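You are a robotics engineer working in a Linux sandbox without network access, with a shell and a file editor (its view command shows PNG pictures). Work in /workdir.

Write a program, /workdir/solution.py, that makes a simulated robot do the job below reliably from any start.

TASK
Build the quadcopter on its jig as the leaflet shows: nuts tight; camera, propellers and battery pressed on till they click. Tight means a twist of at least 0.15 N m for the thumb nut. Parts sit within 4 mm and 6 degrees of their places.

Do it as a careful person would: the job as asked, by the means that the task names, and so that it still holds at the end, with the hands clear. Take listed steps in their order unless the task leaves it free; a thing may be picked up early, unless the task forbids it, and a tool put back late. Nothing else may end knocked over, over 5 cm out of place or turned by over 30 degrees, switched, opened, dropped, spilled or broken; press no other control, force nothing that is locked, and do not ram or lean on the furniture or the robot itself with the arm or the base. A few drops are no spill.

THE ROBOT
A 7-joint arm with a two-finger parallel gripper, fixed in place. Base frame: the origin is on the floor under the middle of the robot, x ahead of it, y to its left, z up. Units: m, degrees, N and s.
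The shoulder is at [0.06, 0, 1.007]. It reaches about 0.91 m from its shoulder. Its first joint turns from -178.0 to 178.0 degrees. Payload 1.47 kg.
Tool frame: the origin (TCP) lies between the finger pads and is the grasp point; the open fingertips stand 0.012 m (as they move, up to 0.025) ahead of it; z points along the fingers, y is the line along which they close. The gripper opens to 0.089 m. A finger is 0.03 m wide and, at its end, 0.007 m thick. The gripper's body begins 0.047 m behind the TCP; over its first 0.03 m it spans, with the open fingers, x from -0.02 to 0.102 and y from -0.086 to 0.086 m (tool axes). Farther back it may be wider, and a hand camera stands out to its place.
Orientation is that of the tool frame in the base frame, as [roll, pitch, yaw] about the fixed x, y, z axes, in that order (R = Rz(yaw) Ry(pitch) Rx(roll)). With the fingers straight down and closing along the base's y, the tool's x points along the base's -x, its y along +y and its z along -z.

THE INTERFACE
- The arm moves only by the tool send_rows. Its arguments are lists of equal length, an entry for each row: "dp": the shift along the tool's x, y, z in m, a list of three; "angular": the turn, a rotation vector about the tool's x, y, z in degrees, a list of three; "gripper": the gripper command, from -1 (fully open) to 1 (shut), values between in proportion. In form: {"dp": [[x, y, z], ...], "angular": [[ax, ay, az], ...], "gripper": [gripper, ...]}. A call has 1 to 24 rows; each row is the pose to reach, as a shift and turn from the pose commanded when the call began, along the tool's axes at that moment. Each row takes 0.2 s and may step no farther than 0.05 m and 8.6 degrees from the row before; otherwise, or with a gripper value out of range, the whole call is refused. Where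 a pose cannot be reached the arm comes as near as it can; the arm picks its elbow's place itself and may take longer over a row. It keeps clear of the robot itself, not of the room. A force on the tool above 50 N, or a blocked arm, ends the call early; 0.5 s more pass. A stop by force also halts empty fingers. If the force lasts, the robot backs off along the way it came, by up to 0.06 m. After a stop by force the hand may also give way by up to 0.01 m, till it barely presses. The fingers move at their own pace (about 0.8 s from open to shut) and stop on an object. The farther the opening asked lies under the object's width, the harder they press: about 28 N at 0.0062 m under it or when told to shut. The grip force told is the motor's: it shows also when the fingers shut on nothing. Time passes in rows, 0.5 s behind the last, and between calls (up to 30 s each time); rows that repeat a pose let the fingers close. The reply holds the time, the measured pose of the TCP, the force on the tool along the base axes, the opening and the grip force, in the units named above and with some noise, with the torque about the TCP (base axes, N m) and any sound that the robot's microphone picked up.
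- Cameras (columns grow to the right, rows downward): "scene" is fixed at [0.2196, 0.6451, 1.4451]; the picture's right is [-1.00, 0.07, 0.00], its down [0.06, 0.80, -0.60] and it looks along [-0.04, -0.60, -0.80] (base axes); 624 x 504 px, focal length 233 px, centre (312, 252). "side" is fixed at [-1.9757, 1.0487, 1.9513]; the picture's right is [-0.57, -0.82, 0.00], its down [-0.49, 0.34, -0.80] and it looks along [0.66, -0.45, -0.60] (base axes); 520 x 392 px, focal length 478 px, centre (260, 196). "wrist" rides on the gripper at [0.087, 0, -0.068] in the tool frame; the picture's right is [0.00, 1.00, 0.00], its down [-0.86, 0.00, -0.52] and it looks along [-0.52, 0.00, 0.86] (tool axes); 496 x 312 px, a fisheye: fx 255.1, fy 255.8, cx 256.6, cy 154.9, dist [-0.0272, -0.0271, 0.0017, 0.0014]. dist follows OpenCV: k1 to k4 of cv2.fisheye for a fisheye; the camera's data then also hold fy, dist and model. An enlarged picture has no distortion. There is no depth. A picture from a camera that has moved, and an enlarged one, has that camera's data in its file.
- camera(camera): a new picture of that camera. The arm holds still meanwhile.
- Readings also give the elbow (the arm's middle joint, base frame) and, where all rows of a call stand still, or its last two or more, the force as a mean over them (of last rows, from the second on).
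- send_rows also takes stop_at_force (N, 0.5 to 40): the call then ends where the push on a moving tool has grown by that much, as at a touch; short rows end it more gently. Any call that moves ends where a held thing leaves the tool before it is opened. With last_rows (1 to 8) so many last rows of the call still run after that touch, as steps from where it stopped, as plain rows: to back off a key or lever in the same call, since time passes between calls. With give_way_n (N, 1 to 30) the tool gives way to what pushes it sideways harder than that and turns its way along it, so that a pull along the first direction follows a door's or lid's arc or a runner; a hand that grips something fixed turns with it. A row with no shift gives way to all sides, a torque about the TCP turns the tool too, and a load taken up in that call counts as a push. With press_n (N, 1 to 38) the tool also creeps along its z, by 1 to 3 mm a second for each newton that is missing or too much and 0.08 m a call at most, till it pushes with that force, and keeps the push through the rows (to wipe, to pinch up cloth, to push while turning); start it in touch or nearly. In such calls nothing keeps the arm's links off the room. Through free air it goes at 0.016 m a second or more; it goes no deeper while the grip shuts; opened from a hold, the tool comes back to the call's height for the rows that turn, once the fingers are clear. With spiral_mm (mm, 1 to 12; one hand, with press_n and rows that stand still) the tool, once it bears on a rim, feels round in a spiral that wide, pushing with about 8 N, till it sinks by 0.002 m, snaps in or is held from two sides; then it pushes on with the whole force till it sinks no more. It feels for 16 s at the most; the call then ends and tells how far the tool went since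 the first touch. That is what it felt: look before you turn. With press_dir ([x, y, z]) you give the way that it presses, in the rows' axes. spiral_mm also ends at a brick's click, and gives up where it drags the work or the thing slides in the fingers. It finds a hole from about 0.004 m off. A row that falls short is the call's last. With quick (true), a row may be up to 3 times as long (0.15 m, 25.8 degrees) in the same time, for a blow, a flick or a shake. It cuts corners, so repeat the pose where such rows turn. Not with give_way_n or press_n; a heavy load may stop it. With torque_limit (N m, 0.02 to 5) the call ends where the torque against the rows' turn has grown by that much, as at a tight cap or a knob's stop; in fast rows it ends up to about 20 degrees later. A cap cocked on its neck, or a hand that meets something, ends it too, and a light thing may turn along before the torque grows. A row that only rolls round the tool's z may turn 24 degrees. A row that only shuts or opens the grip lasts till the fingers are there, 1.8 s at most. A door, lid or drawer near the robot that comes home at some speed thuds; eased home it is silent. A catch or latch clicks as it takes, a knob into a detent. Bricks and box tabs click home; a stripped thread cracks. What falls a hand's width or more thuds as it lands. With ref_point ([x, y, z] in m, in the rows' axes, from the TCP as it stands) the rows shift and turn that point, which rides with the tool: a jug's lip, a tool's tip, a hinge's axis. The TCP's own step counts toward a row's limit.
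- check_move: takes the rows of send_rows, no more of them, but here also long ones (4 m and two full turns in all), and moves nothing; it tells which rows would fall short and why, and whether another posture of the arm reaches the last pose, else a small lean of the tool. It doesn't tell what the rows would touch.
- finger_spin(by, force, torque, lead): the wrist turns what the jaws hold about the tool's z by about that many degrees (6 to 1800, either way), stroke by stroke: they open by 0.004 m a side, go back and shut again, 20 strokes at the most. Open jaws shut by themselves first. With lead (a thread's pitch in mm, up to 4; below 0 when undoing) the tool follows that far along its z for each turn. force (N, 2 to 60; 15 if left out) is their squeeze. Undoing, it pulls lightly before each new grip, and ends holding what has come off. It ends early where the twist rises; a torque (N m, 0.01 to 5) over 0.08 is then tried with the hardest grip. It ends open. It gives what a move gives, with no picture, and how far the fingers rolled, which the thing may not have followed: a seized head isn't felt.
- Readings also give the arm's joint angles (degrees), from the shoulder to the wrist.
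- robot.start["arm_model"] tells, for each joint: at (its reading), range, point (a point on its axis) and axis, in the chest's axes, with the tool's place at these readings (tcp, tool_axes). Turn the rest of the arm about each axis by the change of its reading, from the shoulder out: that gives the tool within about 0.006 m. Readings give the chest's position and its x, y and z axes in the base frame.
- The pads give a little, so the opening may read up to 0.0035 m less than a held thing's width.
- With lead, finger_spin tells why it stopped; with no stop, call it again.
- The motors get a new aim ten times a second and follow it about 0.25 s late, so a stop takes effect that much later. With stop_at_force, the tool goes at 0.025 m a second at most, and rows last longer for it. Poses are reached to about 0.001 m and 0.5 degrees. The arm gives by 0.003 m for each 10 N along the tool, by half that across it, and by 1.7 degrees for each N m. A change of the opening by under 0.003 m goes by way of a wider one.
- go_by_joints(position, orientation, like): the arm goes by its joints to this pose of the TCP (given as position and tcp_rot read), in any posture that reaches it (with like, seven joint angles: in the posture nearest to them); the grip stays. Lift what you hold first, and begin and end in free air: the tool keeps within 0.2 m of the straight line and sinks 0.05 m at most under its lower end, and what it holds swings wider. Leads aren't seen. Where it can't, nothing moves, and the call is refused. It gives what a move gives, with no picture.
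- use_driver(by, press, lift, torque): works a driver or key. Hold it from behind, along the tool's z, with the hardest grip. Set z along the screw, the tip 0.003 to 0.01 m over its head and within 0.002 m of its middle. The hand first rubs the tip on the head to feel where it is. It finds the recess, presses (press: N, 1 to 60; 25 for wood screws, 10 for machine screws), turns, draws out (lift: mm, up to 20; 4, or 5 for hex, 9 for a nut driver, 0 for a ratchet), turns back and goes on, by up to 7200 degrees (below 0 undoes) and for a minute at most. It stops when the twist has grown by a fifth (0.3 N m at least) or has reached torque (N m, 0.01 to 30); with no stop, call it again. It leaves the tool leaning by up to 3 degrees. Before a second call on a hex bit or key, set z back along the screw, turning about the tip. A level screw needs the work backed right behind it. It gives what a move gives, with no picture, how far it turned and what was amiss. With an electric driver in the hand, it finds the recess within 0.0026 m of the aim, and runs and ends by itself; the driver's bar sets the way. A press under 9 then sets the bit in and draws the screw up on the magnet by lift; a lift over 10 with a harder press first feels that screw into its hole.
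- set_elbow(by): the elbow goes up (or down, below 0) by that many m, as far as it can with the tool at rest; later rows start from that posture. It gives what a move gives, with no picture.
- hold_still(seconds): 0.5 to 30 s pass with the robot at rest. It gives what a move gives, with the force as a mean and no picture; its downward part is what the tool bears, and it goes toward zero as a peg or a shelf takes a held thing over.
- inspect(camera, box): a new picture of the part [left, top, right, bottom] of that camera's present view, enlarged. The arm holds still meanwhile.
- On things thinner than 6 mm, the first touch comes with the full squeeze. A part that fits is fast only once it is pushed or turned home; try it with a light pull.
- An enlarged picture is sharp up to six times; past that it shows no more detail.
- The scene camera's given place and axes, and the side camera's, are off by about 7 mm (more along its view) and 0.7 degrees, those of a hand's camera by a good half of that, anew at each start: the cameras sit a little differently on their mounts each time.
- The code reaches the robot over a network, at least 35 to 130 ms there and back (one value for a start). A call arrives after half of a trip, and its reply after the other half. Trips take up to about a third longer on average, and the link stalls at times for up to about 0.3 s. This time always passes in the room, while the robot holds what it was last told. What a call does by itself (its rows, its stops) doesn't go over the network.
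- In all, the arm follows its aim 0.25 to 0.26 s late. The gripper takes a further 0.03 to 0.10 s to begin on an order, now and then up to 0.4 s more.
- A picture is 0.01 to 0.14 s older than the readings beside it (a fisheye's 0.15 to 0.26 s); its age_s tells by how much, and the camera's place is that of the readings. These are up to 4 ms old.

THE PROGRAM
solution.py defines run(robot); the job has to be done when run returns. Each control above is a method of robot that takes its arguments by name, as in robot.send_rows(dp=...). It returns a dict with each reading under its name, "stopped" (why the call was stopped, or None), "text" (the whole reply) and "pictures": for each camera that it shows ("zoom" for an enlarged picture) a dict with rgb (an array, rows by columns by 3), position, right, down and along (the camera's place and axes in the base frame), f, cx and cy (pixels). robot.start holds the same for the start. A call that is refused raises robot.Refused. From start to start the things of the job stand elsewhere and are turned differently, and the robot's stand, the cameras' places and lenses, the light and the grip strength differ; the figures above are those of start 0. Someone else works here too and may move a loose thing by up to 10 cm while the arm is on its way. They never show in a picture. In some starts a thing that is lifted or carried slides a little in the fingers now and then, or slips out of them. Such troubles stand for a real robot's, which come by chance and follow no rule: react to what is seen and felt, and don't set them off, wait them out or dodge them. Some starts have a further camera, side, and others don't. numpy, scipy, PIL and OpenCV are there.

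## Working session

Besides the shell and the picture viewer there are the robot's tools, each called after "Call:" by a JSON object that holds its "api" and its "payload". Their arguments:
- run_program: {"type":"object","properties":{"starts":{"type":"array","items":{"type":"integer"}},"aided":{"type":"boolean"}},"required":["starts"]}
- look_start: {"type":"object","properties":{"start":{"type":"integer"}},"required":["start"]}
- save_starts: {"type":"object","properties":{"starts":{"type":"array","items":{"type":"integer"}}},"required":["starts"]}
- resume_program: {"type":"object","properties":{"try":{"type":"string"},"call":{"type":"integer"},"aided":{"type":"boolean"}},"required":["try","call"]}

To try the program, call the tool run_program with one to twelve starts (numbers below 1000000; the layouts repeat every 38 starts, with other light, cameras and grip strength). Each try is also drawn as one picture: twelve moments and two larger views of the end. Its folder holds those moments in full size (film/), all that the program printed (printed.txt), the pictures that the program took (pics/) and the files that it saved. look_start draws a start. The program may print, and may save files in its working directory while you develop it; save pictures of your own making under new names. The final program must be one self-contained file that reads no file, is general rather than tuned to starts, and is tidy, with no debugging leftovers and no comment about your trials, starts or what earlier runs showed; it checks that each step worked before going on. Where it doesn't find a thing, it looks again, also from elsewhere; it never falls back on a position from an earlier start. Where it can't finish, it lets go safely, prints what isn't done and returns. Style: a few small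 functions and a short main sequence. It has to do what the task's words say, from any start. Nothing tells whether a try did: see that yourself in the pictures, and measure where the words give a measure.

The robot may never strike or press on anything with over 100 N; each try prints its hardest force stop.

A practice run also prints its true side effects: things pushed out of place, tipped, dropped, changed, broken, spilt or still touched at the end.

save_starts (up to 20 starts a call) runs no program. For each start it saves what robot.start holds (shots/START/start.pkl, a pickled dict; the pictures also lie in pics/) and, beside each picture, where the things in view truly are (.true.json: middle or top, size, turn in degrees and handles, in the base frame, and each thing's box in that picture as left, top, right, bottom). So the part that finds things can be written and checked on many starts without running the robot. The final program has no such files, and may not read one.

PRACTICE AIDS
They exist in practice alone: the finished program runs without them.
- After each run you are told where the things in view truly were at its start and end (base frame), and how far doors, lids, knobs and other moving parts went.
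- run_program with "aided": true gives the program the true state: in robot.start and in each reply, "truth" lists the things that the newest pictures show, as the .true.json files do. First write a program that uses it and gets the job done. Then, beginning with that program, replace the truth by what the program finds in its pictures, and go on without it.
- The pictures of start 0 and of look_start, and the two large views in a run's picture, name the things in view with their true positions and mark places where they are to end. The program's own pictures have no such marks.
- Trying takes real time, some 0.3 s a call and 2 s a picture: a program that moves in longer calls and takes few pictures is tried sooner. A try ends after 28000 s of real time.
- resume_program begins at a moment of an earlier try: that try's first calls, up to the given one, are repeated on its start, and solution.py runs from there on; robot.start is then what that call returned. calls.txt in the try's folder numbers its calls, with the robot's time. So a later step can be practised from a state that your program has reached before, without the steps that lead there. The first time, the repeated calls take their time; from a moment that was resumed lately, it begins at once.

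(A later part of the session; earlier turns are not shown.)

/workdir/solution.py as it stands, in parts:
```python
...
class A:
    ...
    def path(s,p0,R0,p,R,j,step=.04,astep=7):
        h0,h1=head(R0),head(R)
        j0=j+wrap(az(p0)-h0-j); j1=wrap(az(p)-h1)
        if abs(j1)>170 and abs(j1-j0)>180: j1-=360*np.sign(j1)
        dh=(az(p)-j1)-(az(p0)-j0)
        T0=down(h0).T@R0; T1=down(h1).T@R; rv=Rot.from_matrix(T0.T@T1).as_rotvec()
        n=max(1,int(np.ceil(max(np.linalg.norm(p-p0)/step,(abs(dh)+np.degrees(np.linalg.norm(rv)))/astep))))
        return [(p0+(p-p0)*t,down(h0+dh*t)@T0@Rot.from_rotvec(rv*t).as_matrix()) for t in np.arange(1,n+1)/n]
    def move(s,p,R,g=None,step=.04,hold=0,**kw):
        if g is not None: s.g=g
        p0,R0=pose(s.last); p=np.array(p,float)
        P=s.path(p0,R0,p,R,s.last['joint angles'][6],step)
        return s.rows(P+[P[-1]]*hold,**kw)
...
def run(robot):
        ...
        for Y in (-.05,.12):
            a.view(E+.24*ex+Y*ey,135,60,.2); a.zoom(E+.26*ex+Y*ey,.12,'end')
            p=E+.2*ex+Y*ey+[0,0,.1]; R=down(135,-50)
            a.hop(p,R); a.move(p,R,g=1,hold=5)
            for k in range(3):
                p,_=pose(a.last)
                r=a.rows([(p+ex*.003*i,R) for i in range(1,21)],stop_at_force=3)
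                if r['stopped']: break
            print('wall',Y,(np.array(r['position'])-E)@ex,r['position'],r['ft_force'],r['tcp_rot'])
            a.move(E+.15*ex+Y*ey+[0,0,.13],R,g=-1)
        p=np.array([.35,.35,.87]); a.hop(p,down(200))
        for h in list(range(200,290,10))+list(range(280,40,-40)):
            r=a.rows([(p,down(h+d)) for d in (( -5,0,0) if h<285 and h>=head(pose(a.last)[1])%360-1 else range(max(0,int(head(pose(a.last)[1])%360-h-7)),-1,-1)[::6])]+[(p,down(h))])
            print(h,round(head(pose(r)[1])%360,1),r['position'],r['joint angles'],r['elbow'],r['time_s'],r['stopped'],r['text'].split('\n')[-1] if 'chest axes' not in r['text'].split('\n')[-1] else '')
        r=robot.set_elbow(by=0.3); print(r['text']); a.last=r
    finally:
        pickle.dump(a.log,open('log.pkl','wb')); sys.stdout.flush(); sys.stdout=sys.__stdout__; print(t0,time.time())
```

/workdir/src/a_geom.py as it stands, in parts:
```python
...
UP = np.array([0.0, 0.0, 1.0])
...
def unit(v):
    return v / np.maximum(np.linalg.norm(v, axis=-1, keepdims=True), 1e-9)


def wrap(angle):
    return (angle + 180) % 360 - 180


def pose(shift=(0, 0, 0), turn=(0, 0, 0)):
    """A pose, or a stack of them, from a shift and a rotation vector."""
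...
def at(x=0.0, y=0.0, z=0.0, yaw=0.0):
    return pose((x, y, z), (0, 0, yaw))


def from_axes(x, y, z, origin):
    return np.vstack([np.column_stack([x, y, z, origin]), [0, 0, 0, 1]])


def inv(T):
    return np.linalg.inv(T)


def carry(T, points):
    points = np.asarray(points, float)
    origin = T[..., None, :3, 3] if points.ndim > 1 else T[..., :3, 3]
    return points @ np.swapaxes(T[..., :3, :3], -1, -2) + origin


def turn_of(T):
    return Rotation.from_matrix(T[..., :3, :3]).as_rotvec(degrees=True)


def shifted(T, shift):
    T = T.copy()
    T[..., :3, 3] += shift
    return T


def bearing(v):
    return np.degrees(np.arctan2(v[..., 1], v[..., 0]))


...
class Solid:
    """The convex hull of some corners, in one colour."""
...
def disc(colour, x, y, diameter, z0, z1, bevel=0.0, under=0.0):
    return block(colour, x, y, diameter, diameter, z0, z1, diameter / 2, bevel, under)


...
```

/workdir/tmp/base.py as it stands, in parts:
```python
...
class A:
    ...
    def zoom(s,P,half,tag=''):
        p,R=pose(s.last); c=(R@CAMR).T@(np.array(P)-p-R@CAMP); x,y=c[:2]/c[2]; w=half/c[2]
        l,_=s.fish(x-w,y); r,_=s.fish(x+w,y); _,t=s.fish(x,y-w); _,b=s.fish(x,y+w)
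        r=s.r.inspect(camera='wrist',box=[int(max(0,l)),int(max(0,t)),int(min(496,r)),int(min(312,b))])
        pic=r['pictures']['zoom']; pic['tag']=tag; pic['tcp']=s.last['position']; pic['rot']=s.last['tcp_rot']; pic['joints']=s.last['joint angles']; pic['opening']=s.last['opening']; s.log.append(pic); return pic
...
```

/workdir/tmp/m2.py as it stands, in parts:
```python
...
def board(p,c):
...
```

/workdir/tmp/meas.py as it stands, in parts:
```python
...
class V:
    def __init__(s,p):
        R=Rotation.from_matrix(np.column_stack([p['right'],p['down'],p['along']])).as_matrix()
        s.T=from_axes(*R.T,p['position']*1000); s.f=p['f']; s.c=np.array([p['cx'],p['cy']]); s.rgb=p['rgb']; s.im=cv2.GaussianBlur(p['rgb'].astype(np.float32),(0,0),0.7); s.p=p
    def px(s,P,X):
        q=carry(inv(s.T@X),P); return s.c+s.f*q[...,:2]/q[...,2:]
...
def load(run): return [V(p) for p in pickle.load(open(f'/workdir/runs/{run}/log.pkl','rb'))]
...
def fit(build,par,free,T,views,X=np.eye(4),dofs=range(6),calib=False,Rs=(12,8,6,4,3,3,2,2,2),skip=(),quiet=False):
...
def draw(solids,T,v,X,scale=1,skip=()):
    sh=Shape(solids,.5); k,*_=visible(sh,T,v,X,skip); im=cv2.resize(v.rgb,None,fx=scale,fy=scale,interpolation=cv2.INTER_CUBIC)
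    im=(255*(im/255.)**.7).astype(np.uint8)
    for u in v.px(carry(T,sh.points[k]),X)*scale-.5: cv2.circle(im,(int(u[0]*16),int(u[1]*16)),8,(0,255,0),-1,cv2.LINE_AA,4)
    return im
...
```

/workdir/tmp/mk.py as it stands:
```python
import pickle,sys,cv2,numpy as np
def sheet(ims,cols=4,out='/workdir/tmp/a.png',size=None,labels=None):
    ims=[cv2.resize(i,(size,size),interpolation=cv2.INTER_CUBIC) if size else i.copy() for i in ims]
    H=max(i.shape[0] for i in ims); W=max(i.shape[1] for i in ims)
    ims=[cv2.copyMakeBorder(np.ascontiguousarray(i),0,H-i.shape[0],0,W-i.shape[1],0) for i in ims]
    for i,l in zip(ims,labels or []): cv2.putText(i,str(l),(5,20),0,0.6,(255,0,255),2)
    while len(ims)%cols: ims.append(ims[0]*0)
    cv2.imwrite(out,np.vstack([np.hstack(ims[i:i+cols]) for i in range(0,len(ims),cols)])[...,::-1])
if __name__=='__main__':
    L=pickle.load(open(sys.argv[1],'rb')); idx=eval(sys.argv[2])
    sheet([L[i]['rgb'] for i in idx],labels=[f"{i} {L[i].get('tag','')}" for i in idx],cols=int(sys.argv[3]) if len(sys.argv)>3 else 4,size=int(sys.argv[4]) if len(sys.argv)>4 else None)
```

View /workdir/tmp/a.png

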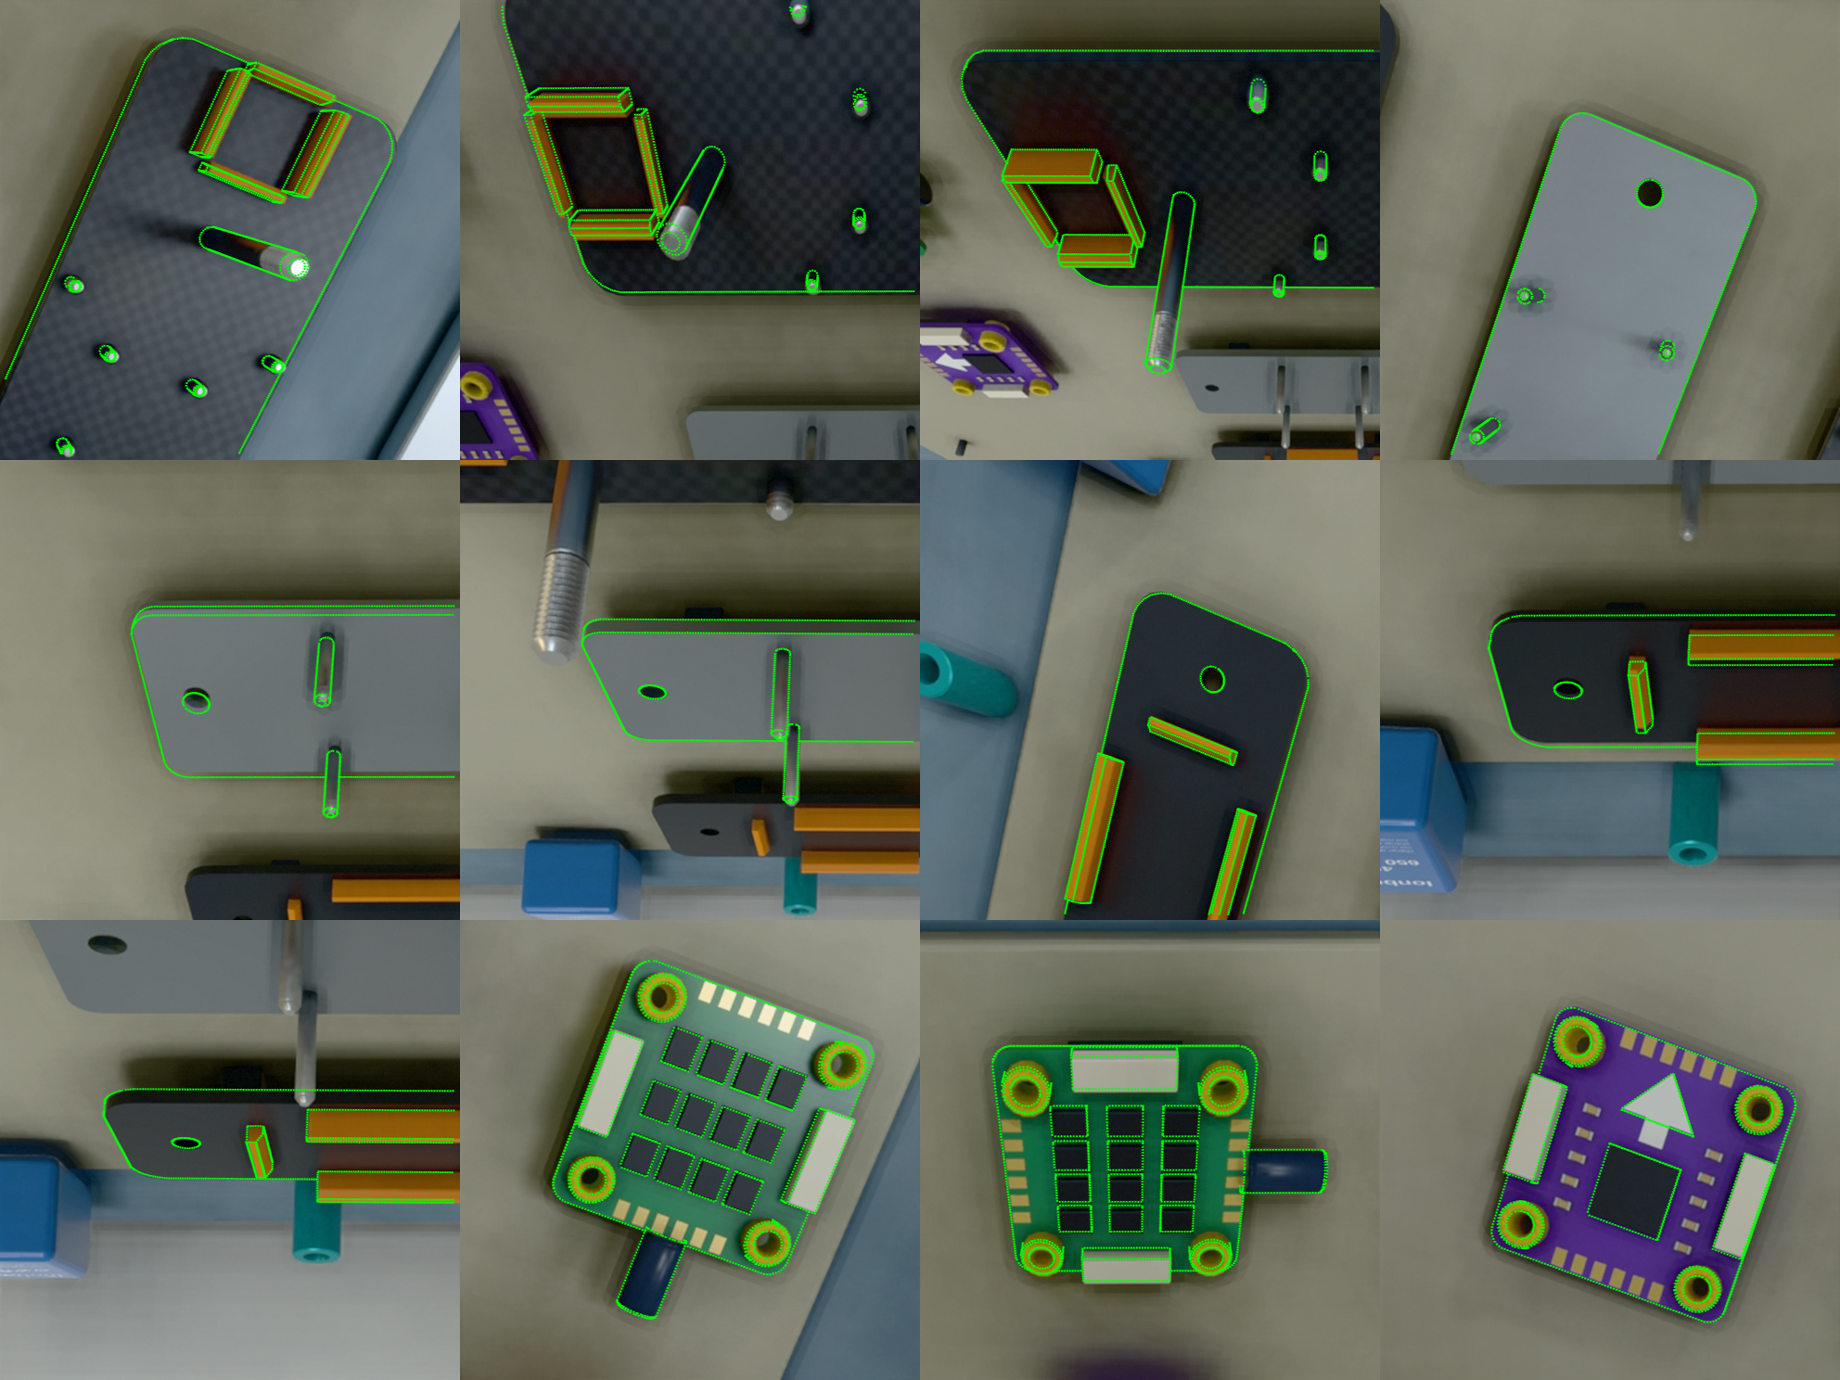

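```bash
cd /workdir/tmp; cat > m3.py <<'E'
from meas import *
import m2,m1
np.set_printoptions(precision=2,suppress=True)
pj=dict(cx=6,L=195,W=195,px=11,pl=122,pw=40,ph=9.5,qd=22,qh=12.5,a0=88,a1=102,aw=15.5,gx1=80.4,gx0=-58.4,el=24,gy=29.4,sl=10,sx0=-50,sx1=66,gt=4,gh=14.7,gc=1.5,gl=12.7)
def jig(p):
    S=m1.jig({**p,'an':49}); S[2:6]=[disc('blue',a*66,b*76,p['qd'],0,p['qh'],bevel=.4) for a in(-1,1) for b in(-1,1)]; return S
if __name__=='__main__':
  L=load('005_start0')
  _,T,X=pickle.load(open('jig0b.pkl','rb'))
  p,T,X=fit(jig,pj,list(pj),T,L[0:30],X@at(0,0,-1.2),dofs=(0,1,2,5),calib=True,Rs=(4,3,3,2,2,2,2))
  for i in range(6):
    _,T2,_=fit(jig,p,[],T,L[5*i:5*i+5],X,Rs=(3,2,2,2),quiet=True); print(i,(T2-T)[:3,3],turn_of(inv(T)@T2))
  cal={0:(T,X)}
  out=pickle.load(open('plates.pkl','rb'))
  for n,b,vs in (('b',m2.bottom,[30+6*i+j for i in range(6) for j in(0,1)]),('c',m2.clamp,[32+6*i+j for i in range(6) for j in(0,1)]),('t',m2.top,[34+6*i+j for i in range(6) for j in(0,1)]),('e',lambda p:m2.board(p,'green'),[66,68,70,72]),('f',lambda p:m2.board(p,'purple'),[67,69,71,73])):
    q,U=out[n]
    if n in 'ef':
        for k in('z1','wh','mh','kz','gh'):
            if k in q: q[k]+=2
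        q['z0']=3.2; U=U@at(0,0,-2)
    else: q['r']=min(q['r'],7.9)
    q,U,_=fit(b,q,[k for k in q if k not in ('c','gh')],U,[L[i] for i in vs],X,dofs=(0,1,2,5),Rs=(6,4,4,3,3,2,2))
  for run,s,ab in (('007_start2',2,None),('006_start5',5,None),('007_start3',3,None)):
    M=load(run)[:4]; e={2:(532,171),5:(605,94),3:(464,165)}[s]
    T0=at(e[0]+457.8-534,e[1]+325.3-165,748,-135)@at(-6)
    best=None
    sheet([draw(jig(p),T0,v,np.eye(4)) for v in M],4,out=f'j{s}.png')
    _,T0,_=fit(jig,p,[],T0,M,np.eye(4),dofs=(0,1,5),Rs=(40,30,30,20,20,15,10),quiet=True)
    _,T0,X0=fit(jig,p,[],T0,M,np.eye(4),dofs=(0,1,2,5),calib=True,Rs=(12,10,8,6,4,3,2,2,2))
    _,T0,X0=fit(jig,p,[],shifted(T0,(0,0,748.1-T0[2,3])),M,X0,dofs=(0,1,5),calib=True,Rs=(4,3,2,2,2))
    cal[s]=T0,X0
  pickle.dump(cal,open('cal.pkl','wb'))
E
time python3 m3.py
```

```text
rms 0.284 inl 0.77 T [462.18 329.41 748.2 ] [  -0.     -0.   -134.81] X [-2.11 -1.12 -4.27] [-0.    0.04 -0.18]
{'cx': 6.05, 'L': 194.92, 'W': 195.2, 'px': 11.0, 'pl': 121.74, 'pw': 39.73, 'ph': 9.59, 'qd': 21.89, 'qh': 12.58, 'a0': 88.1, 'a1': 101.74, 'aw': 15.68, 'gx1': 80.4, 'gx0': -58.49, 'el': 23.74, 'gy': 29.4, 'sl': 9.88, 'sx0': -50.03, 'sx1': 65.96, 'gt': 3.96, 'gh': 14.75, 'gc': 1.51, 'gl': 12.73}
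0 [ 0.14 -0.18 -0.14] [-0.   -0.17 -0.08]
1 [0.02 0.08 0.02] [-0.02 -0.04 -0.04]
2 [-0.01  0.02 -0.01] [ 0.1  -0.02  0.07]
3 [-0.05  0.11  0.01] [ 0.06 -0.09  0.03]
4 [ 0.01 -0.04 -0.01] [-0.1   0.13 -0.03]
5 [-0.22 -0.1  -0.02] [ 0.2  -0.08 -0.02]
rms 0.284 inl 0.62 T [627.72 257.06 755.92] [  -0.     -0.   -134.85] X [-2.11 -1.12 -4.27] [-0.    0.04 -0.18]
{'L': 138.1, 'W': 58.51, 't': 1.5, 'r': 7.26, 'x1': 12.01, 'y1': 11.02, 'x2': 23.49, 'y2': 24.85, 'pd': 2.61, 'ph': 7.46, 'pb': 0.01, 'sx': 43.96, 'sd': 4.9, 'sh': 47.91, 'sb': 0.99, 'cx': 67.99, 'cy': 9.9, 'cl': 18.09, 'ct': 2.62, 'ch': 9.95, 'cc': 1.13, 'clo': 8.48, 'ex': 10.2, 'el': 18.1, 'et': 1.65, 'eh': 6.89, 'ec': 0.37, 'elo': 3.35}
rms 0.289 inl 0.65 T [680.91 188.55 754.98] [  -0.     -0.   -134.82] X [-2.11 -1.12 -4.27] [-0.    0.04 -0.18]
{'L': 108.04, 'W': 44.05, 't': 2.95, 'r': 5.21, 'hx': 43.96, 'hd': 5.63, 'q': 15.24, 'pd': 2.95, 'ph': 21.36, 'pb': 0.86}
rms 0.269 inl 0.74 T [737.44 132.22 755.26] [  -0.     -0.   -134.78] X [-2.11 -1.12 -4.27] [-0.    0.04 -0.18]
{'L': 115.89, 'W': 41.99, 't': 2.72, 'r': 7.19, 'hx': 44.04, 'hd': 5.7, 'cy': 15.34, 'cl': 36.12, 'ct': 3.12, 'ch': 8.74, 'cc': 1.26, 'clo': 6.96, 'ex': 27.35, 'el': 20.08, 'et': 3.14, 'eh': 6.35, 'ec': 1.31, 'elo': 4.56}
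rms 0.281 inl 0.61 T [528.71 161.   752.25] [  -0.     -0.   -134.87] X [-2.11 -1.12 -4.27] [-0.    0.04 -0.18]
{'L': 40.9, 'W': 40.94, 'z0': 4.32, 'z1': 4.36, 'r': 2.98, 'q': 15.25, 'gd': 7.38, 'hd': 4.56, 'wy': 17.99, 'wl': 15.63, 'ww': 4.79, 'wh': 7.94, 'mx': 9.01, 'my': 6.01, 'ml': 5.72, 'mw': 4.46, 'mh': 5.66, 'kd': 6.94, 'kl': 13.72, 'kx': -19.78, 'kz': 4.8}
rms 0.313 inl 0.58 T [579.66 110.22 752.3 ] [  -0.     -0.   -134.92] X [-2.11 -1.12 -4.27] [-0.    0.04 -0.18]
{'L': 40.62, 'W': 40.8, 'z0': 2.85, 'z1': 4.85, 'r': 2.71, 'q': 15.24, 'gd': 7.58, 'hd': 4.48, 'wy': 17.91, 'wl': 16.29, 'ww': 4.96, 'wh': 8.05, 'mx': -4.0, 'ml': 12.26, 'mh': 5.44, 'a0': 7.8, 'aw': 6.32, 'a1': 16.21}
rms 0.264 inl 0.87 T [464.01 328.17 747.45] [  -0.     -0.   -133.89] X [ 0.52 -3.3  -3.71] [-0.02  0.82 -0.74]
{}
rms 0.264 inl 0.87 T [464.01 328.17 748.1 ] [  -0.     -0.   -133.89] X [ 0.52 -2.94 -4.25] [-0.02  0.82 -0.74]
{}
rms 0.272 inl 0.82 T [534.59 257.47 748.62] [  -0.     -0.   -134.13] X [-2.77 -1.08  0.19] [-0.16  0.26 -1.03]
{}
rms 0.273 inl 0.82 T [534.58 257.54 748.1 ] [  -0.    -0.  -133.6] X [-3.55 -1.36  0.65] [-0.17  0.55 -1.48]
{}
rms 0.247 inl 0.85 T [391.54 328.44 746.25] [  -0.     -0.   -136.22] X [ 0.61 -5.62 -5.07] [-0.11 -0.78  1.25]
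{}
rms 0.247 inl 0.85 T [391.52 328.3  748.1 ] [  -0.     -0.   -136.97] X [ 1.8 -4.6 -6.6] [-0.11 -1.19  1.88]
{}
real	1m5.376s
user	1m8.119s
sys	0m2.010s
```

```bash
cd /workdir/tmp; cat > m4.py <<'E'
from meas import *
L=load('005_start0'); M=load('006_start5'); T,X=pickle.load(open('cal.pkl','rb'))[0]
def tool(v):
    return from_axes(*Rotation.from_euler('xyz',v.p['rot'],degrees=True).as_matrix().T,np.array(v.p['tcp'])*1000)
np.set_printoptions(precision=3,suppress=True)
print(np.mean([inv(tool(v))@v.T for v in L],0))
ims=[]
for v,X_ in ((M[16],np.eye(4)),(M[18],np.eye(4)),(M[21],np.eye(4))):
    print(v.p['opening'],v.f,v.c)
    im=(255*np.clip(v.rgb/110.,0,1)**.55).astype(np.uint8)[140:,:]
    im=cv2.resize(im,None,fx=1.9,fy=1.9,interpolation=cv2.INTER_CUBIC); ims.append(im)
# orthographic view of the finger's inner plane from the leaflet close-ups
import glob,json
F=np.zeros((676,942,3),np.uint8)
X2=pickle.load(open('cal.pkl','rb'))[2][1]
Mt=np.mean([inv(tool(v))@v.T for v in L],0)
xx,zz=np.meshgrid(np.linspace(-35,35,942),np.linspace(-30,20.2,676))
for f in sorted(glob.glob('../runs/004_start2/pics/*zoom.json')):
    p={k:np.array(v) for k,v in json.load(open(f)).items()}; p['rgb']=cv2.imread(f[:-4]+'png')[...,::-1].copy(); v=V(p); v.T=Mt
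    uv=v.px(np.stack([xx,xx*0+44.4,zz],-1),X2).astype('f'); ok=(uv>2).all(-1)&(uv<494).all(-1)
    F[ok]=(255*np.clip(cv2.remap(v.rgb,uv[...,0],uv[...,1],cv2.INTER_LINEAR)/110.,0,1)**.55)[ok]
for x in range(-30,31,10): cv2.line(F,(int((x+35)/70*941),0),(int((x+35)/70*941),676),(255,0,0),1)
for z in range(-20,21,10): cv2.line(F,(0,int((z+30)/50.2*675)),(942,int((z+30)/50.2*675)),(255,0,0),1)
sheet(ims+[F],2)
E
python3 m4.py
```

```text
[[  0.     -0.856  -0.517  86.671]
 [  1.      0.      0.      0.259]
 [ -0.     -0.517   0.856 -68.374]
 [  0.      0.      0.      1.   ]]
0.0887 367.7 [249.3 137.1]
0.0442 367.7 [249.3 137.1]
0.0 367.7 [249.3 137.1]
```

View /workdir/tmp/a.png

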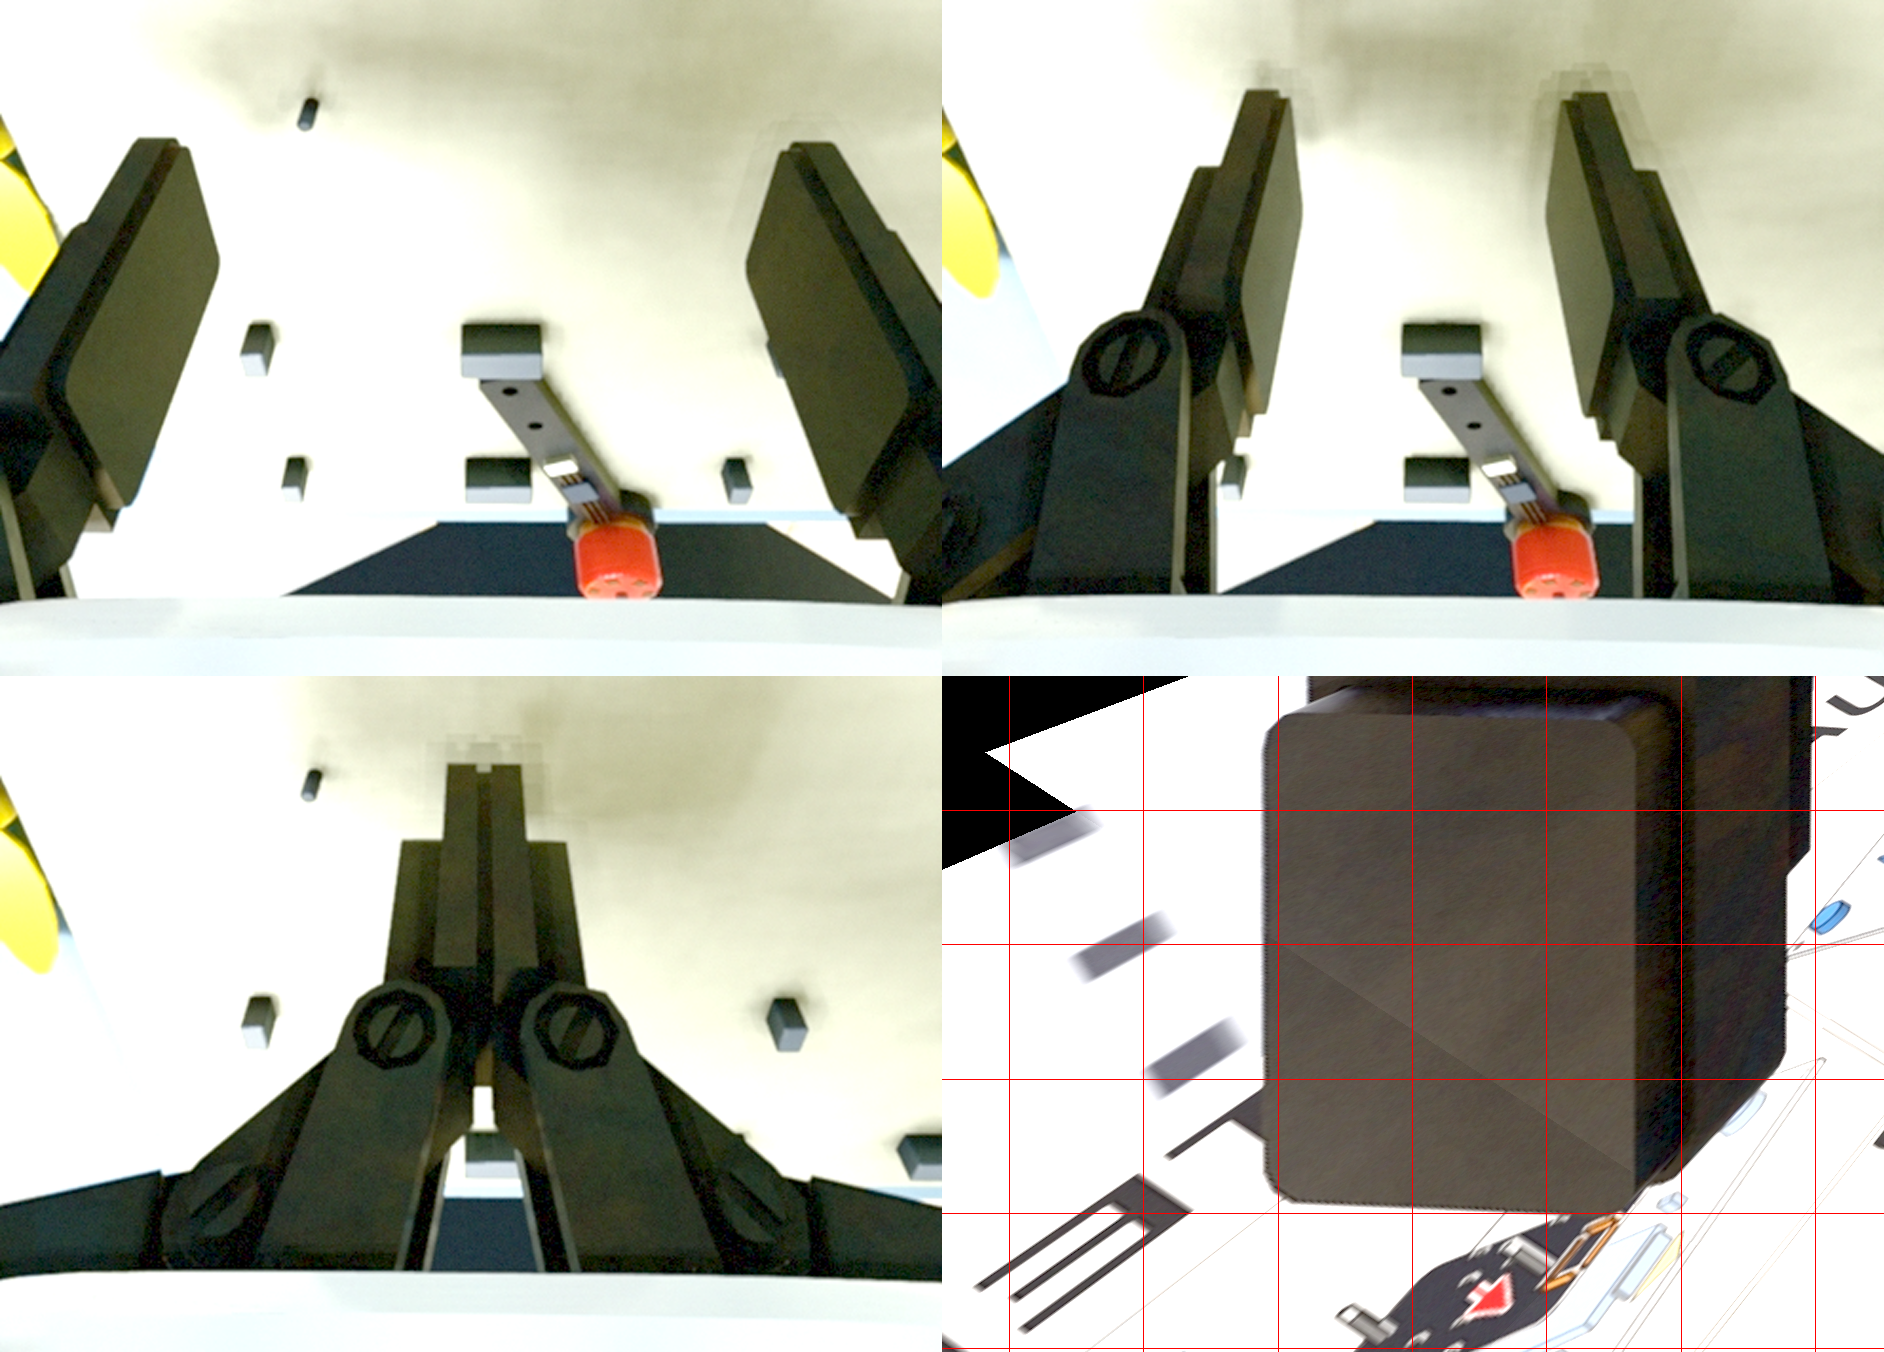

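```bash
cd /workdir
cat > src/c_arm.py <<'E'


# ---------------------------------------------------------------- the arm and the room it has

SHOULDER = np.array([60.0, 0.0, 1007.0])
HAND_CAMERA = from_axes((0, 1, 0), (-0.856, 0, -0.517), (-0.517, 0, 0.856), (86.7, 0, -68.4))
FULL_OPEN = 89.0


class Trouble(Exception):
    """A step did not work out."""


def tip_reach(opening):
    """How far the fingertips stand ahead of the TCP; they swing on 55 mm links."""
    return np.sqrt(55 ** 2 - (opening / 2 - 9) ** 2) - 30


def finger_boxes(opening):
    """The fingers and their links as (x0, x1, y0, y1, z0, z1) in the tool frame."""
    y, z = opening / 2, tip_reach(opening)
    one = [(-16, 16, y, y + 7, z - 15, z), (-16, 16, y, y + 13, z - 43, z - 15),
           (-20, 20, y, y + 19, z - 55, z - 43), (-20, 20, y, y + 38, -77, z - 55)]
    return one + [(x0, x1, -y1, -y0, z0, z1) for x0, x1, y0, y1, z0, z1 in one]


BODY_BOXES = [(-22, 22, -60, 60, -77, -47), (-38, 38, -60, 60, -135, -77), (70, 103, -18, 18, -105, -55),
              (-70, -38, -22, 22, -135, -85), (-50, 50, -50, 50, -185, -135), (-75, 75, -75, 75, -300, -185)]


def box_points(boxes, step):
    """Points on the leading faces and the long edges of boxes."""
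    points = []
    for x0, x1, y0, y1, z0, z1 in boxes:
        def span(a, b, gap):
            return np.linspace(a, b, int((b - a) / gap) + 2)
        points += itertools.product(span(x0, x1, step), span(y0, y1, step), [z1])
        points += itertools.product((x0, x1), (y0, y1), span(z0, z1, 2 * step))
    return np.array(points)


def finger_points(opening):
    boxes = finger_boxes(opening)
    return np.vstack([box_points(boxes[::4], 3.6), box_points(boxes[1::4] + boxes[2::4] + boxes[3::4], 8)])


BODY_POINTS = np.vstack([box_points(BODY_BOXES[:4], 14), box_points(BODY_BOXES[4:], 80)])


def finger_solids(opening):
    return [Solid("hand", list(itertools.product(b[:2], b[2:4], b[4:]))) for b in finger_boxes(opening)]


def posture(T):
    """For tool poses, with the elbow up: whether they can be reached, the arm's stretch and its last joint."""
    z = T[..., :3, 2]
    flange = T[..., :3, 3] - 246.8 * z - SHOULDER
    forearm = out = unit(flange * [1, 1, 0])
    for _ in range(4):
        ahead = unit(forearm - z * np.sum(forearm * z, -1, keepdims=True))
        wrist = flange - 76 * ahead
        stretch = np.linalg.norm(wrist, axis=-1)
        bend = np.arccos(np.clip((351.2 ** 2 + stretch ** 2 - 297.7 ** 2) / (702.4 * stretch), -1, 1))
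        rise = (np.arcsin(wrist[..., 2] / stretch) - bend - 0.2225)[..., None]
        forearm = unit(wrist * [1, 1, 0]) * np.cos(rise) + UP * np.sin(rise)
    roll = np.degrees(np.arctan2(-np.sum(ahead * T[..., :3, 1], -1), np.sum(ahead * T[..., :3, 0], -1)))
    fine = (stretch < 640) & (stretch > 150) & (np.sum(forearm * z, -1) < 0.975) & (np.sum(ahead * out, -1) > 0.2)
    return fine, stretch, roll


def pointing_down(heading, lean=(0, 0, 0)):
    """The tool turned so that its camera stands out toward heading, then leaned by a rotation vector."""
    return pose(turn=lean) @ pose(turn=np.multiply.outer(heading, UP)) @ np.diag([1.0, -1, -1, 1])


def heading_and_lean(T):
    axis = np.cross(-UP, T[:3, 2])
    lean = unit(axis) * math.degrees(math.atan2(np.linalg.norm(axis), -T[2, 2]))
    return bearing((pose(turn=-lean) @ T)[:3, 0]), lean


def between(A, B, step=45.0, extra_turn=0):
    """Poses from A (left out) to B, near enough to each other to be rows."""
    (h0, lean0), (h1, lean1) = heading_and_lean(A), heading_and_lean(B)
    turn = wrap(h1 - h0) + extra_turn
    count = max(np.linalg.norm(B[:3, 3] - A[:3, 3]) / step, math.hypot(turn, np.linalg.norm(lean1 - lean0)) / 7.5)
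    t = np.linspace(0, 1, int(count) + 2)[1:]
    poses = pointing_down(h0 + turn * t, lean0 + np.outer(t, lean1 - lean0))
    return list(shifted(poses, A[:3, 3] + np.outer(t, B[:3, 3] - A[:3, 3])))


class Relief:
    """The height of whatever stands in the room, on a millimetre grid."""
    CORNER, SIZE = np.array([-500, -900]), (1700, 2100)

    def __init__(self, heights):
        self.heights = heights

    @classmethod
    def cells(cls, points):
        index = (points[..., :2] - cls.CORNER + 0.5).astype(int)
        return np.clip(index[..., 0], 0, cls.SIZE[0] - 1), np.clip(index[..., 1], 0, cls.SIZE[1] - 1)

    def widened(self, by):
        return Relief(cv2.dilate(self.heights, cv2.getStructuringElement(cv2.MORPH_ELLIPSE, (2 * by + 1,) * 2)))

    def under(self, points):
        return self.heights[self.cells(points)]

    def gap(self, poses, points):
        """The least height of the points over the relief, for each pose."""
        placed = carry(np.asarray(poses, np.float32), points)
        return (placed[..., 2] - self.under(placed)).min(-1)


class Arm:
    """The robot's controls in millimetres and base-frame poses."""

    def __init__(self, robot):
        self.robot, self.lens = robot, robot.start["pictures"]["wrist"]
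        self.grip, self.sounds = -1.0, []
        self.note(robot.start)

    def note(self, reply):
        self.reply = reply
        self.T = pose(np.array(reply["position"]) * 1000,
                      Rotation.from_euler("xyz", reply["tcp_rot"], degrees=True).as_rotvec(degrees=True))
        self.opening, self.force = reply["opening"] * 1000, np.array(reply["ft_force"])
        self.sounds += [line for line in reply["text"].splitlines() if "sound" in line or "heard" in line]
        return reply["stopped"]

    def rows(self, poses, **options):
        """Send up to 24 poses as rows, and tell why the call stopped early, if it did."""
        steps = inv(self.T) @ np.array(poses)
        return self.note(self.robot.send_rows(dp=(steps[:, :3, 3] / 1000).tolist(), angular=turn_of(steps).tolist(),
                                              gripper=[self.grip] * len(steps), **options))

    def follow(self, poses, rest=0, **options):
        poses = list(poses) + [poses[-1]] * rest
        while poses:
            poses = between(self.T, poses[0], 48)[:-1] + poses
            stopped = self.rows(poses[:22], **options)
            miss = np.linalg.norm((self.T - poses[:22][-1])[:3, 3])
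            poses = poses[22:]
            if stopped or miss > 15:
                return stopped or "out of reach"
        return None

    def line(self, T, step=45.0, rest=0, **options):
        return self.follow(between(self.T, T, step), rest, **options)

    def trim(self, T, within=0.2):
        """Take out what the arm is still off by."""
        for _ in range(4):
            off = inv(self.T) @ T
            if np.linalg.norm(off[:3, 3]) < within and np.linalg.norm(turn_of(off)) < within:
                return
            self.line(T, rest=1)

    def aim_fingers(self, opening):
        self.grip = float(np.clip(1 - 2 * opening / FULL_OPEN, -1, 1))

    def fingers(self, opening):
        self.aim_fingers(opening)
        self.rows([self.T] * 2)

    def route(self, goal, room, height, load):
        """A free way to the goal by way of this height, drawing back toward the middle of the bench if need be."""
        points = np.vstack([BODY_POINTS, finger_points(FULL_OPEN * (1 - self.grip) / 2)[::3], load])
        roll = self.reply["joint angles"][6]

        def raised(T, inward):
            T = shifted(T, (room.middle - T[:3, 3]) * [inward, inward, 0])
            return shifted(T, UP * max(0, height - carry(T, points)[:, 2].min()))

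        for first, last in sorted(itertools.product((0, 0.15, 0.3, 0.6, 1), repeat=2), key=sum):
            A, B = raised(self.T, first), raised(goal, last)
            for extra in (0, -360, 360):
                poses = np.array(between(self.T, A) + between(A, B, 45, extra) + between(B, goal))
                fine, stretch, rolls = posture(poses)
                rolls = np.unwrap(rolls, period=360)
                rolls += 360 * round((roll - rolls[0]) / 360)
                if (np.abs(rolls).max() < max(186, abs(rolls[0]) + 3) and stretch.max() < 645
                        and (fine | (stretch > 600))[2:].all() and room.wide.gap(poses, points)[2:-2].min(initial=0) >= 0):
                    return list(poses)
        raise Trouble("no free way")

    def travel(self, goal, room, height, load=np.zeros((0, 3)), rest=1):
        stopped = self.follow(self.route(goal, room, height, load), rest)
        if stopped:
            raise Trouble(f"the arm was stopped on its way: {stopped}")
        elbow, wrist = np.array(self.reply["elbow"]) * 1000 - SHOULDER, carry(self.T, (0, 0, -247)) - SHOULDER
        if abs(np.cross(unit(wrist * [1, 1, 0]), elbow)[2]) > 110 and abs(posture(self.T)[2]) < 165:
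            self.note(self.robot.set_elbow(by=0.3))

    def picture(self, points):
        """An enlarged picture from the hand camera that takes in these points, as far as it sees them."""
        seen = carry(inv(self.T @ HAND_CAMERA), points)
        seen = seen[:, :2] / np.maximum(seen[:, 2:], 10)
        middle, half = (seen.min(0) + seen.max(0)) / 2, np.ptp(seen, axis=0).max() / 2
        lens = self.lens
        matrix = np.array([[lens["f"], 0, lens["cx"]], [0, lens["fy"], lens["cy"]], [0, 0, 1]])
        corners = middle + half * np.array([[[-1, -1], [-1, 1], [1, -1], [1, 1.0]]])
        u, v = cv2.fisheye.distortPoints(corners, matrix, np.array(lens["dist"]))[0].T
        rows, columns = lens["rgb"].shape[:2]
        box = np.clip([u[:2].max(), v[::2].max(), u[2:].min() + 1, v[1::2].min() + 1], 0, [columns, rows] * 2)
        return self.robot.inspect(camera="wrist", box=[int(b) for b in box])["pictures"]["zoom"]
E
cat > tmp/collect.py <<'E'

import sys,pickle,time
class Room: pass
def view_poses(point, distance):
    c=np.array(list(itertools.product(range(0,360,15),range(-20,46,8),(-17,0,17),(-14,-3))),float)
    T=pointing_down(c[:,0])@pose(turn=np.outer(c[:,1],(0,1,0)))
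    ray=unit(np.column_stack([np.tan(np.radians(c[:,2])),np.tan(np.radians(c[:,3])),np.ones(len(c))]))
    cam=T@HAND_CAMERA; ray=np.einsum('nij,nj->ni',cam[:,:3,:3],ray)
    return shifted(T,point-ray*distance-cam[:,:3,3]),ray,c
def run(robot):
    t0=time.time(); sys.stdout=open('out.txt','w'); log=[]
    try: main(robot,log)
    finally:
        pickle.dump(log,open('log.pkl','wb')); print(t0,time.time()); sys.stdout.flush()
def main(robot,log):
    arm=Arm(robot); tr=robot.start['truth']
    if isinstance(tr,dict): tr=tr['things']
    e=[t for t in tr if t['name'].startswith('speed')][0]
    B=at(e['centre'][0]*1000,e['centre'][1]*1000,740,e['yaw'])
    g=np.stack(np.meshgrid(np.arange(1700)-500,np.arange(2100)-900,740,indexing='ij'),-1)[:,:,0]; q=carry(inv(B),g)
    H=np.full(Relief.SIZE,800,np.float32); H[q[...,0]>270]=2000
    lf=np.clip(800+(q[...,1]-250)*1.6,800,1010)*((q[...,0]>-450)|(q[...,0]<-620)); H=np.maximum(H,lf).astype(np.float32)
    room=Room(); room.wide=Relief(H).widened(8); room.middle=carry(B,(-230,20,0))
    def snap(P,half,tag):
        cam=arm.T@HAND_CAMERA; pts=P+half*np.array([[1,1,0],[-1,1,0],[1,-1,0],[-1,-1,0]])@cam[:3,:3].T
        p=arm.picture(pts); p.update(tag=tag,tcp=arm.reply['position'],rot=arm.reply['tcp_rot'],opening=arm.reply['opening'],P=P); log.append(p)
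    pts=np.vstack([BODY_POINTS,finger_points(89)[::3]])
    def look(P,half,dist,tag,slant=0,away=None,centred=False,roll=None):
        T,ray,c=view_poses(P,dist); fine,st,r=posture(T)
        cost=np.abs(r-(posture(arm.T)[2] if roll is None else roll))/6+np.linalg.norm(T[:,:3,3]-arm.T[:3,3],axis=1)/45+np.abs(np.degrees(np.arccos(-ray[:,2]))-slant)+np.maximum(st-600,0)/10
        if away is not None: cost+=np.abs(np.degrees(np.arccos(np.clip(ray@away,-1,1)))-35)*2
        if centred: fine&=(c[:,2]==0)&(c[:,3]==-3)
        fine&=np.abs(r)<165
        k=np.flatnonzero(fine); k=k[room.wide.gap(T[k],pts)>5]
        for i in k[np.argsort(cost[k])][:5]:
            try: arm.travel(T[i],room,830,rest=2); break
            except Trouble as t: print('trouble',t)
        else: return None
        print(tag,c[i],'stretch %.0f roll %.0f'%(st[i],r[i]),arm.reply['joint angles'],(arm.T-T[i])[:3,3].round(1),arm.reply['time_s']); snap(P,half,tag); return ray[i]
    m=room.middle-SHOULDER; a=bearing(m); T=shifted(pointing_down(a+np.clip(wrap(bearing(arm.T[:3,0])-a),-150,150)),SHOULDER+unit(m*[1,1,0])*370+[0,0,50])
    j=arm.reply['joint angles']
    if abs(j[2])>35:
        T0=arm.T.copy(); T0[:3,3]=T[:3,3]; print(arm.line(T0),arm.reply['joint angles'])
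        r=robot.go_by_joints(position=list(T[:3,3]/1000),orientation=list(Rotation.from_matrix(T[:3,:3]).as_euler('xyz',degrees=True)),like=[float(a),-15,0,115,0,75,float(posture(T)[2])]); arm.note(r); print(r['text'])
    J=carry(B,(-178,62,12))
    look(J,700,480,'wide',centred=True,roll=0) 
    p=robot.camera(camera='wrist')['pictures']['wrist']; p.update(tag='fish'); log.append(p)
    for roll,slant,d in ((0,5,300),(-100,25,220),(-130,45,260),(-20,40,210),(70,10,215),(130,40,280)): look(J,112,d,'jig',slant,centred=True,roll=roll)
    for Y,Xs in ((-40,range(-580,200,150)),(230,range(170,-600,-150))):
        for X in Xs: look(carry(B,(X,Y,5)),150,330,'survey',centred=True)
    for t in sorted(tr,key=lambda t:carry(inv(B),np.array(t['centre'])*1000)[0]):
        if 'board' in t['name'] or 'top' in t['name']: continue
        P=np.array(t['centre'])*1000; half=max(t['size'])*500+18
        r=look(P,half,175,t['name'],10)
        if r is not None: look(P,half,175,t['name'],30,r)
E
cat src/a_geom.py src/c_arm.py tmp/collect.py > solution.py; python3 - <<'E'
import pickle,sys
sys.path.insert(0,'.')
from solution import *
for s in (1,2,3,5,6,7):
    d=pickle.load(open(f'shots/{s}/start.pkl','rb'))
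    class R: start=d
    a=Arm(R); print(posture(a.T),d['joint angles'][6], heading_and_lean(a.T))
print(len(BODY_POINTS),len(finger_points(40)))
E
```

```text
(np.True_, np.float64(445.2483248351805), np.float64(-144.98066846250381)) -142.9 (np.float64(180.0), array([ 1.21523238e-21, -1.21523238e-21,  0.00000000e+00]))
(np.True_, np.float64(460.98513678925934), np.float64(-139.17159542645157)) -138.7 (np.float64(-180.0), array([ 1.21523238e-21,  1.21523238e-21, -0.00000000e+00]))
(np.True_, np.float64(513.9234752480559), np.float64(-126.85791859949691)) -126.9 (np.float64(180.0), array([-1.21523238e-21,  1.21523238e-21,  0.00000000e+00]))
(np.True_, np.float64(521.7959032418621), np.float64(-149.27201036435636)) -149.2 (np.float64(-180.0), array([ 1.21523238e-21,  1.21523238e-21, -0.00000000e+00]))
(np.True_, np.float64(457.55738592896313), np.float64(-108.22550935890274)) -108.4 (np.float64(-180.0), array([ 1.21523238e-21,  1.21523238e-21, -0.00000000e+00]))
(np.True_, np.float64(480.54606565411643), np.float64(-117.64229030759013)) -117.8 (np.float64(180.0), array([ 1.21523238e-21, -1.21523238e-21,  0.00000000e+00]))
242 340
```

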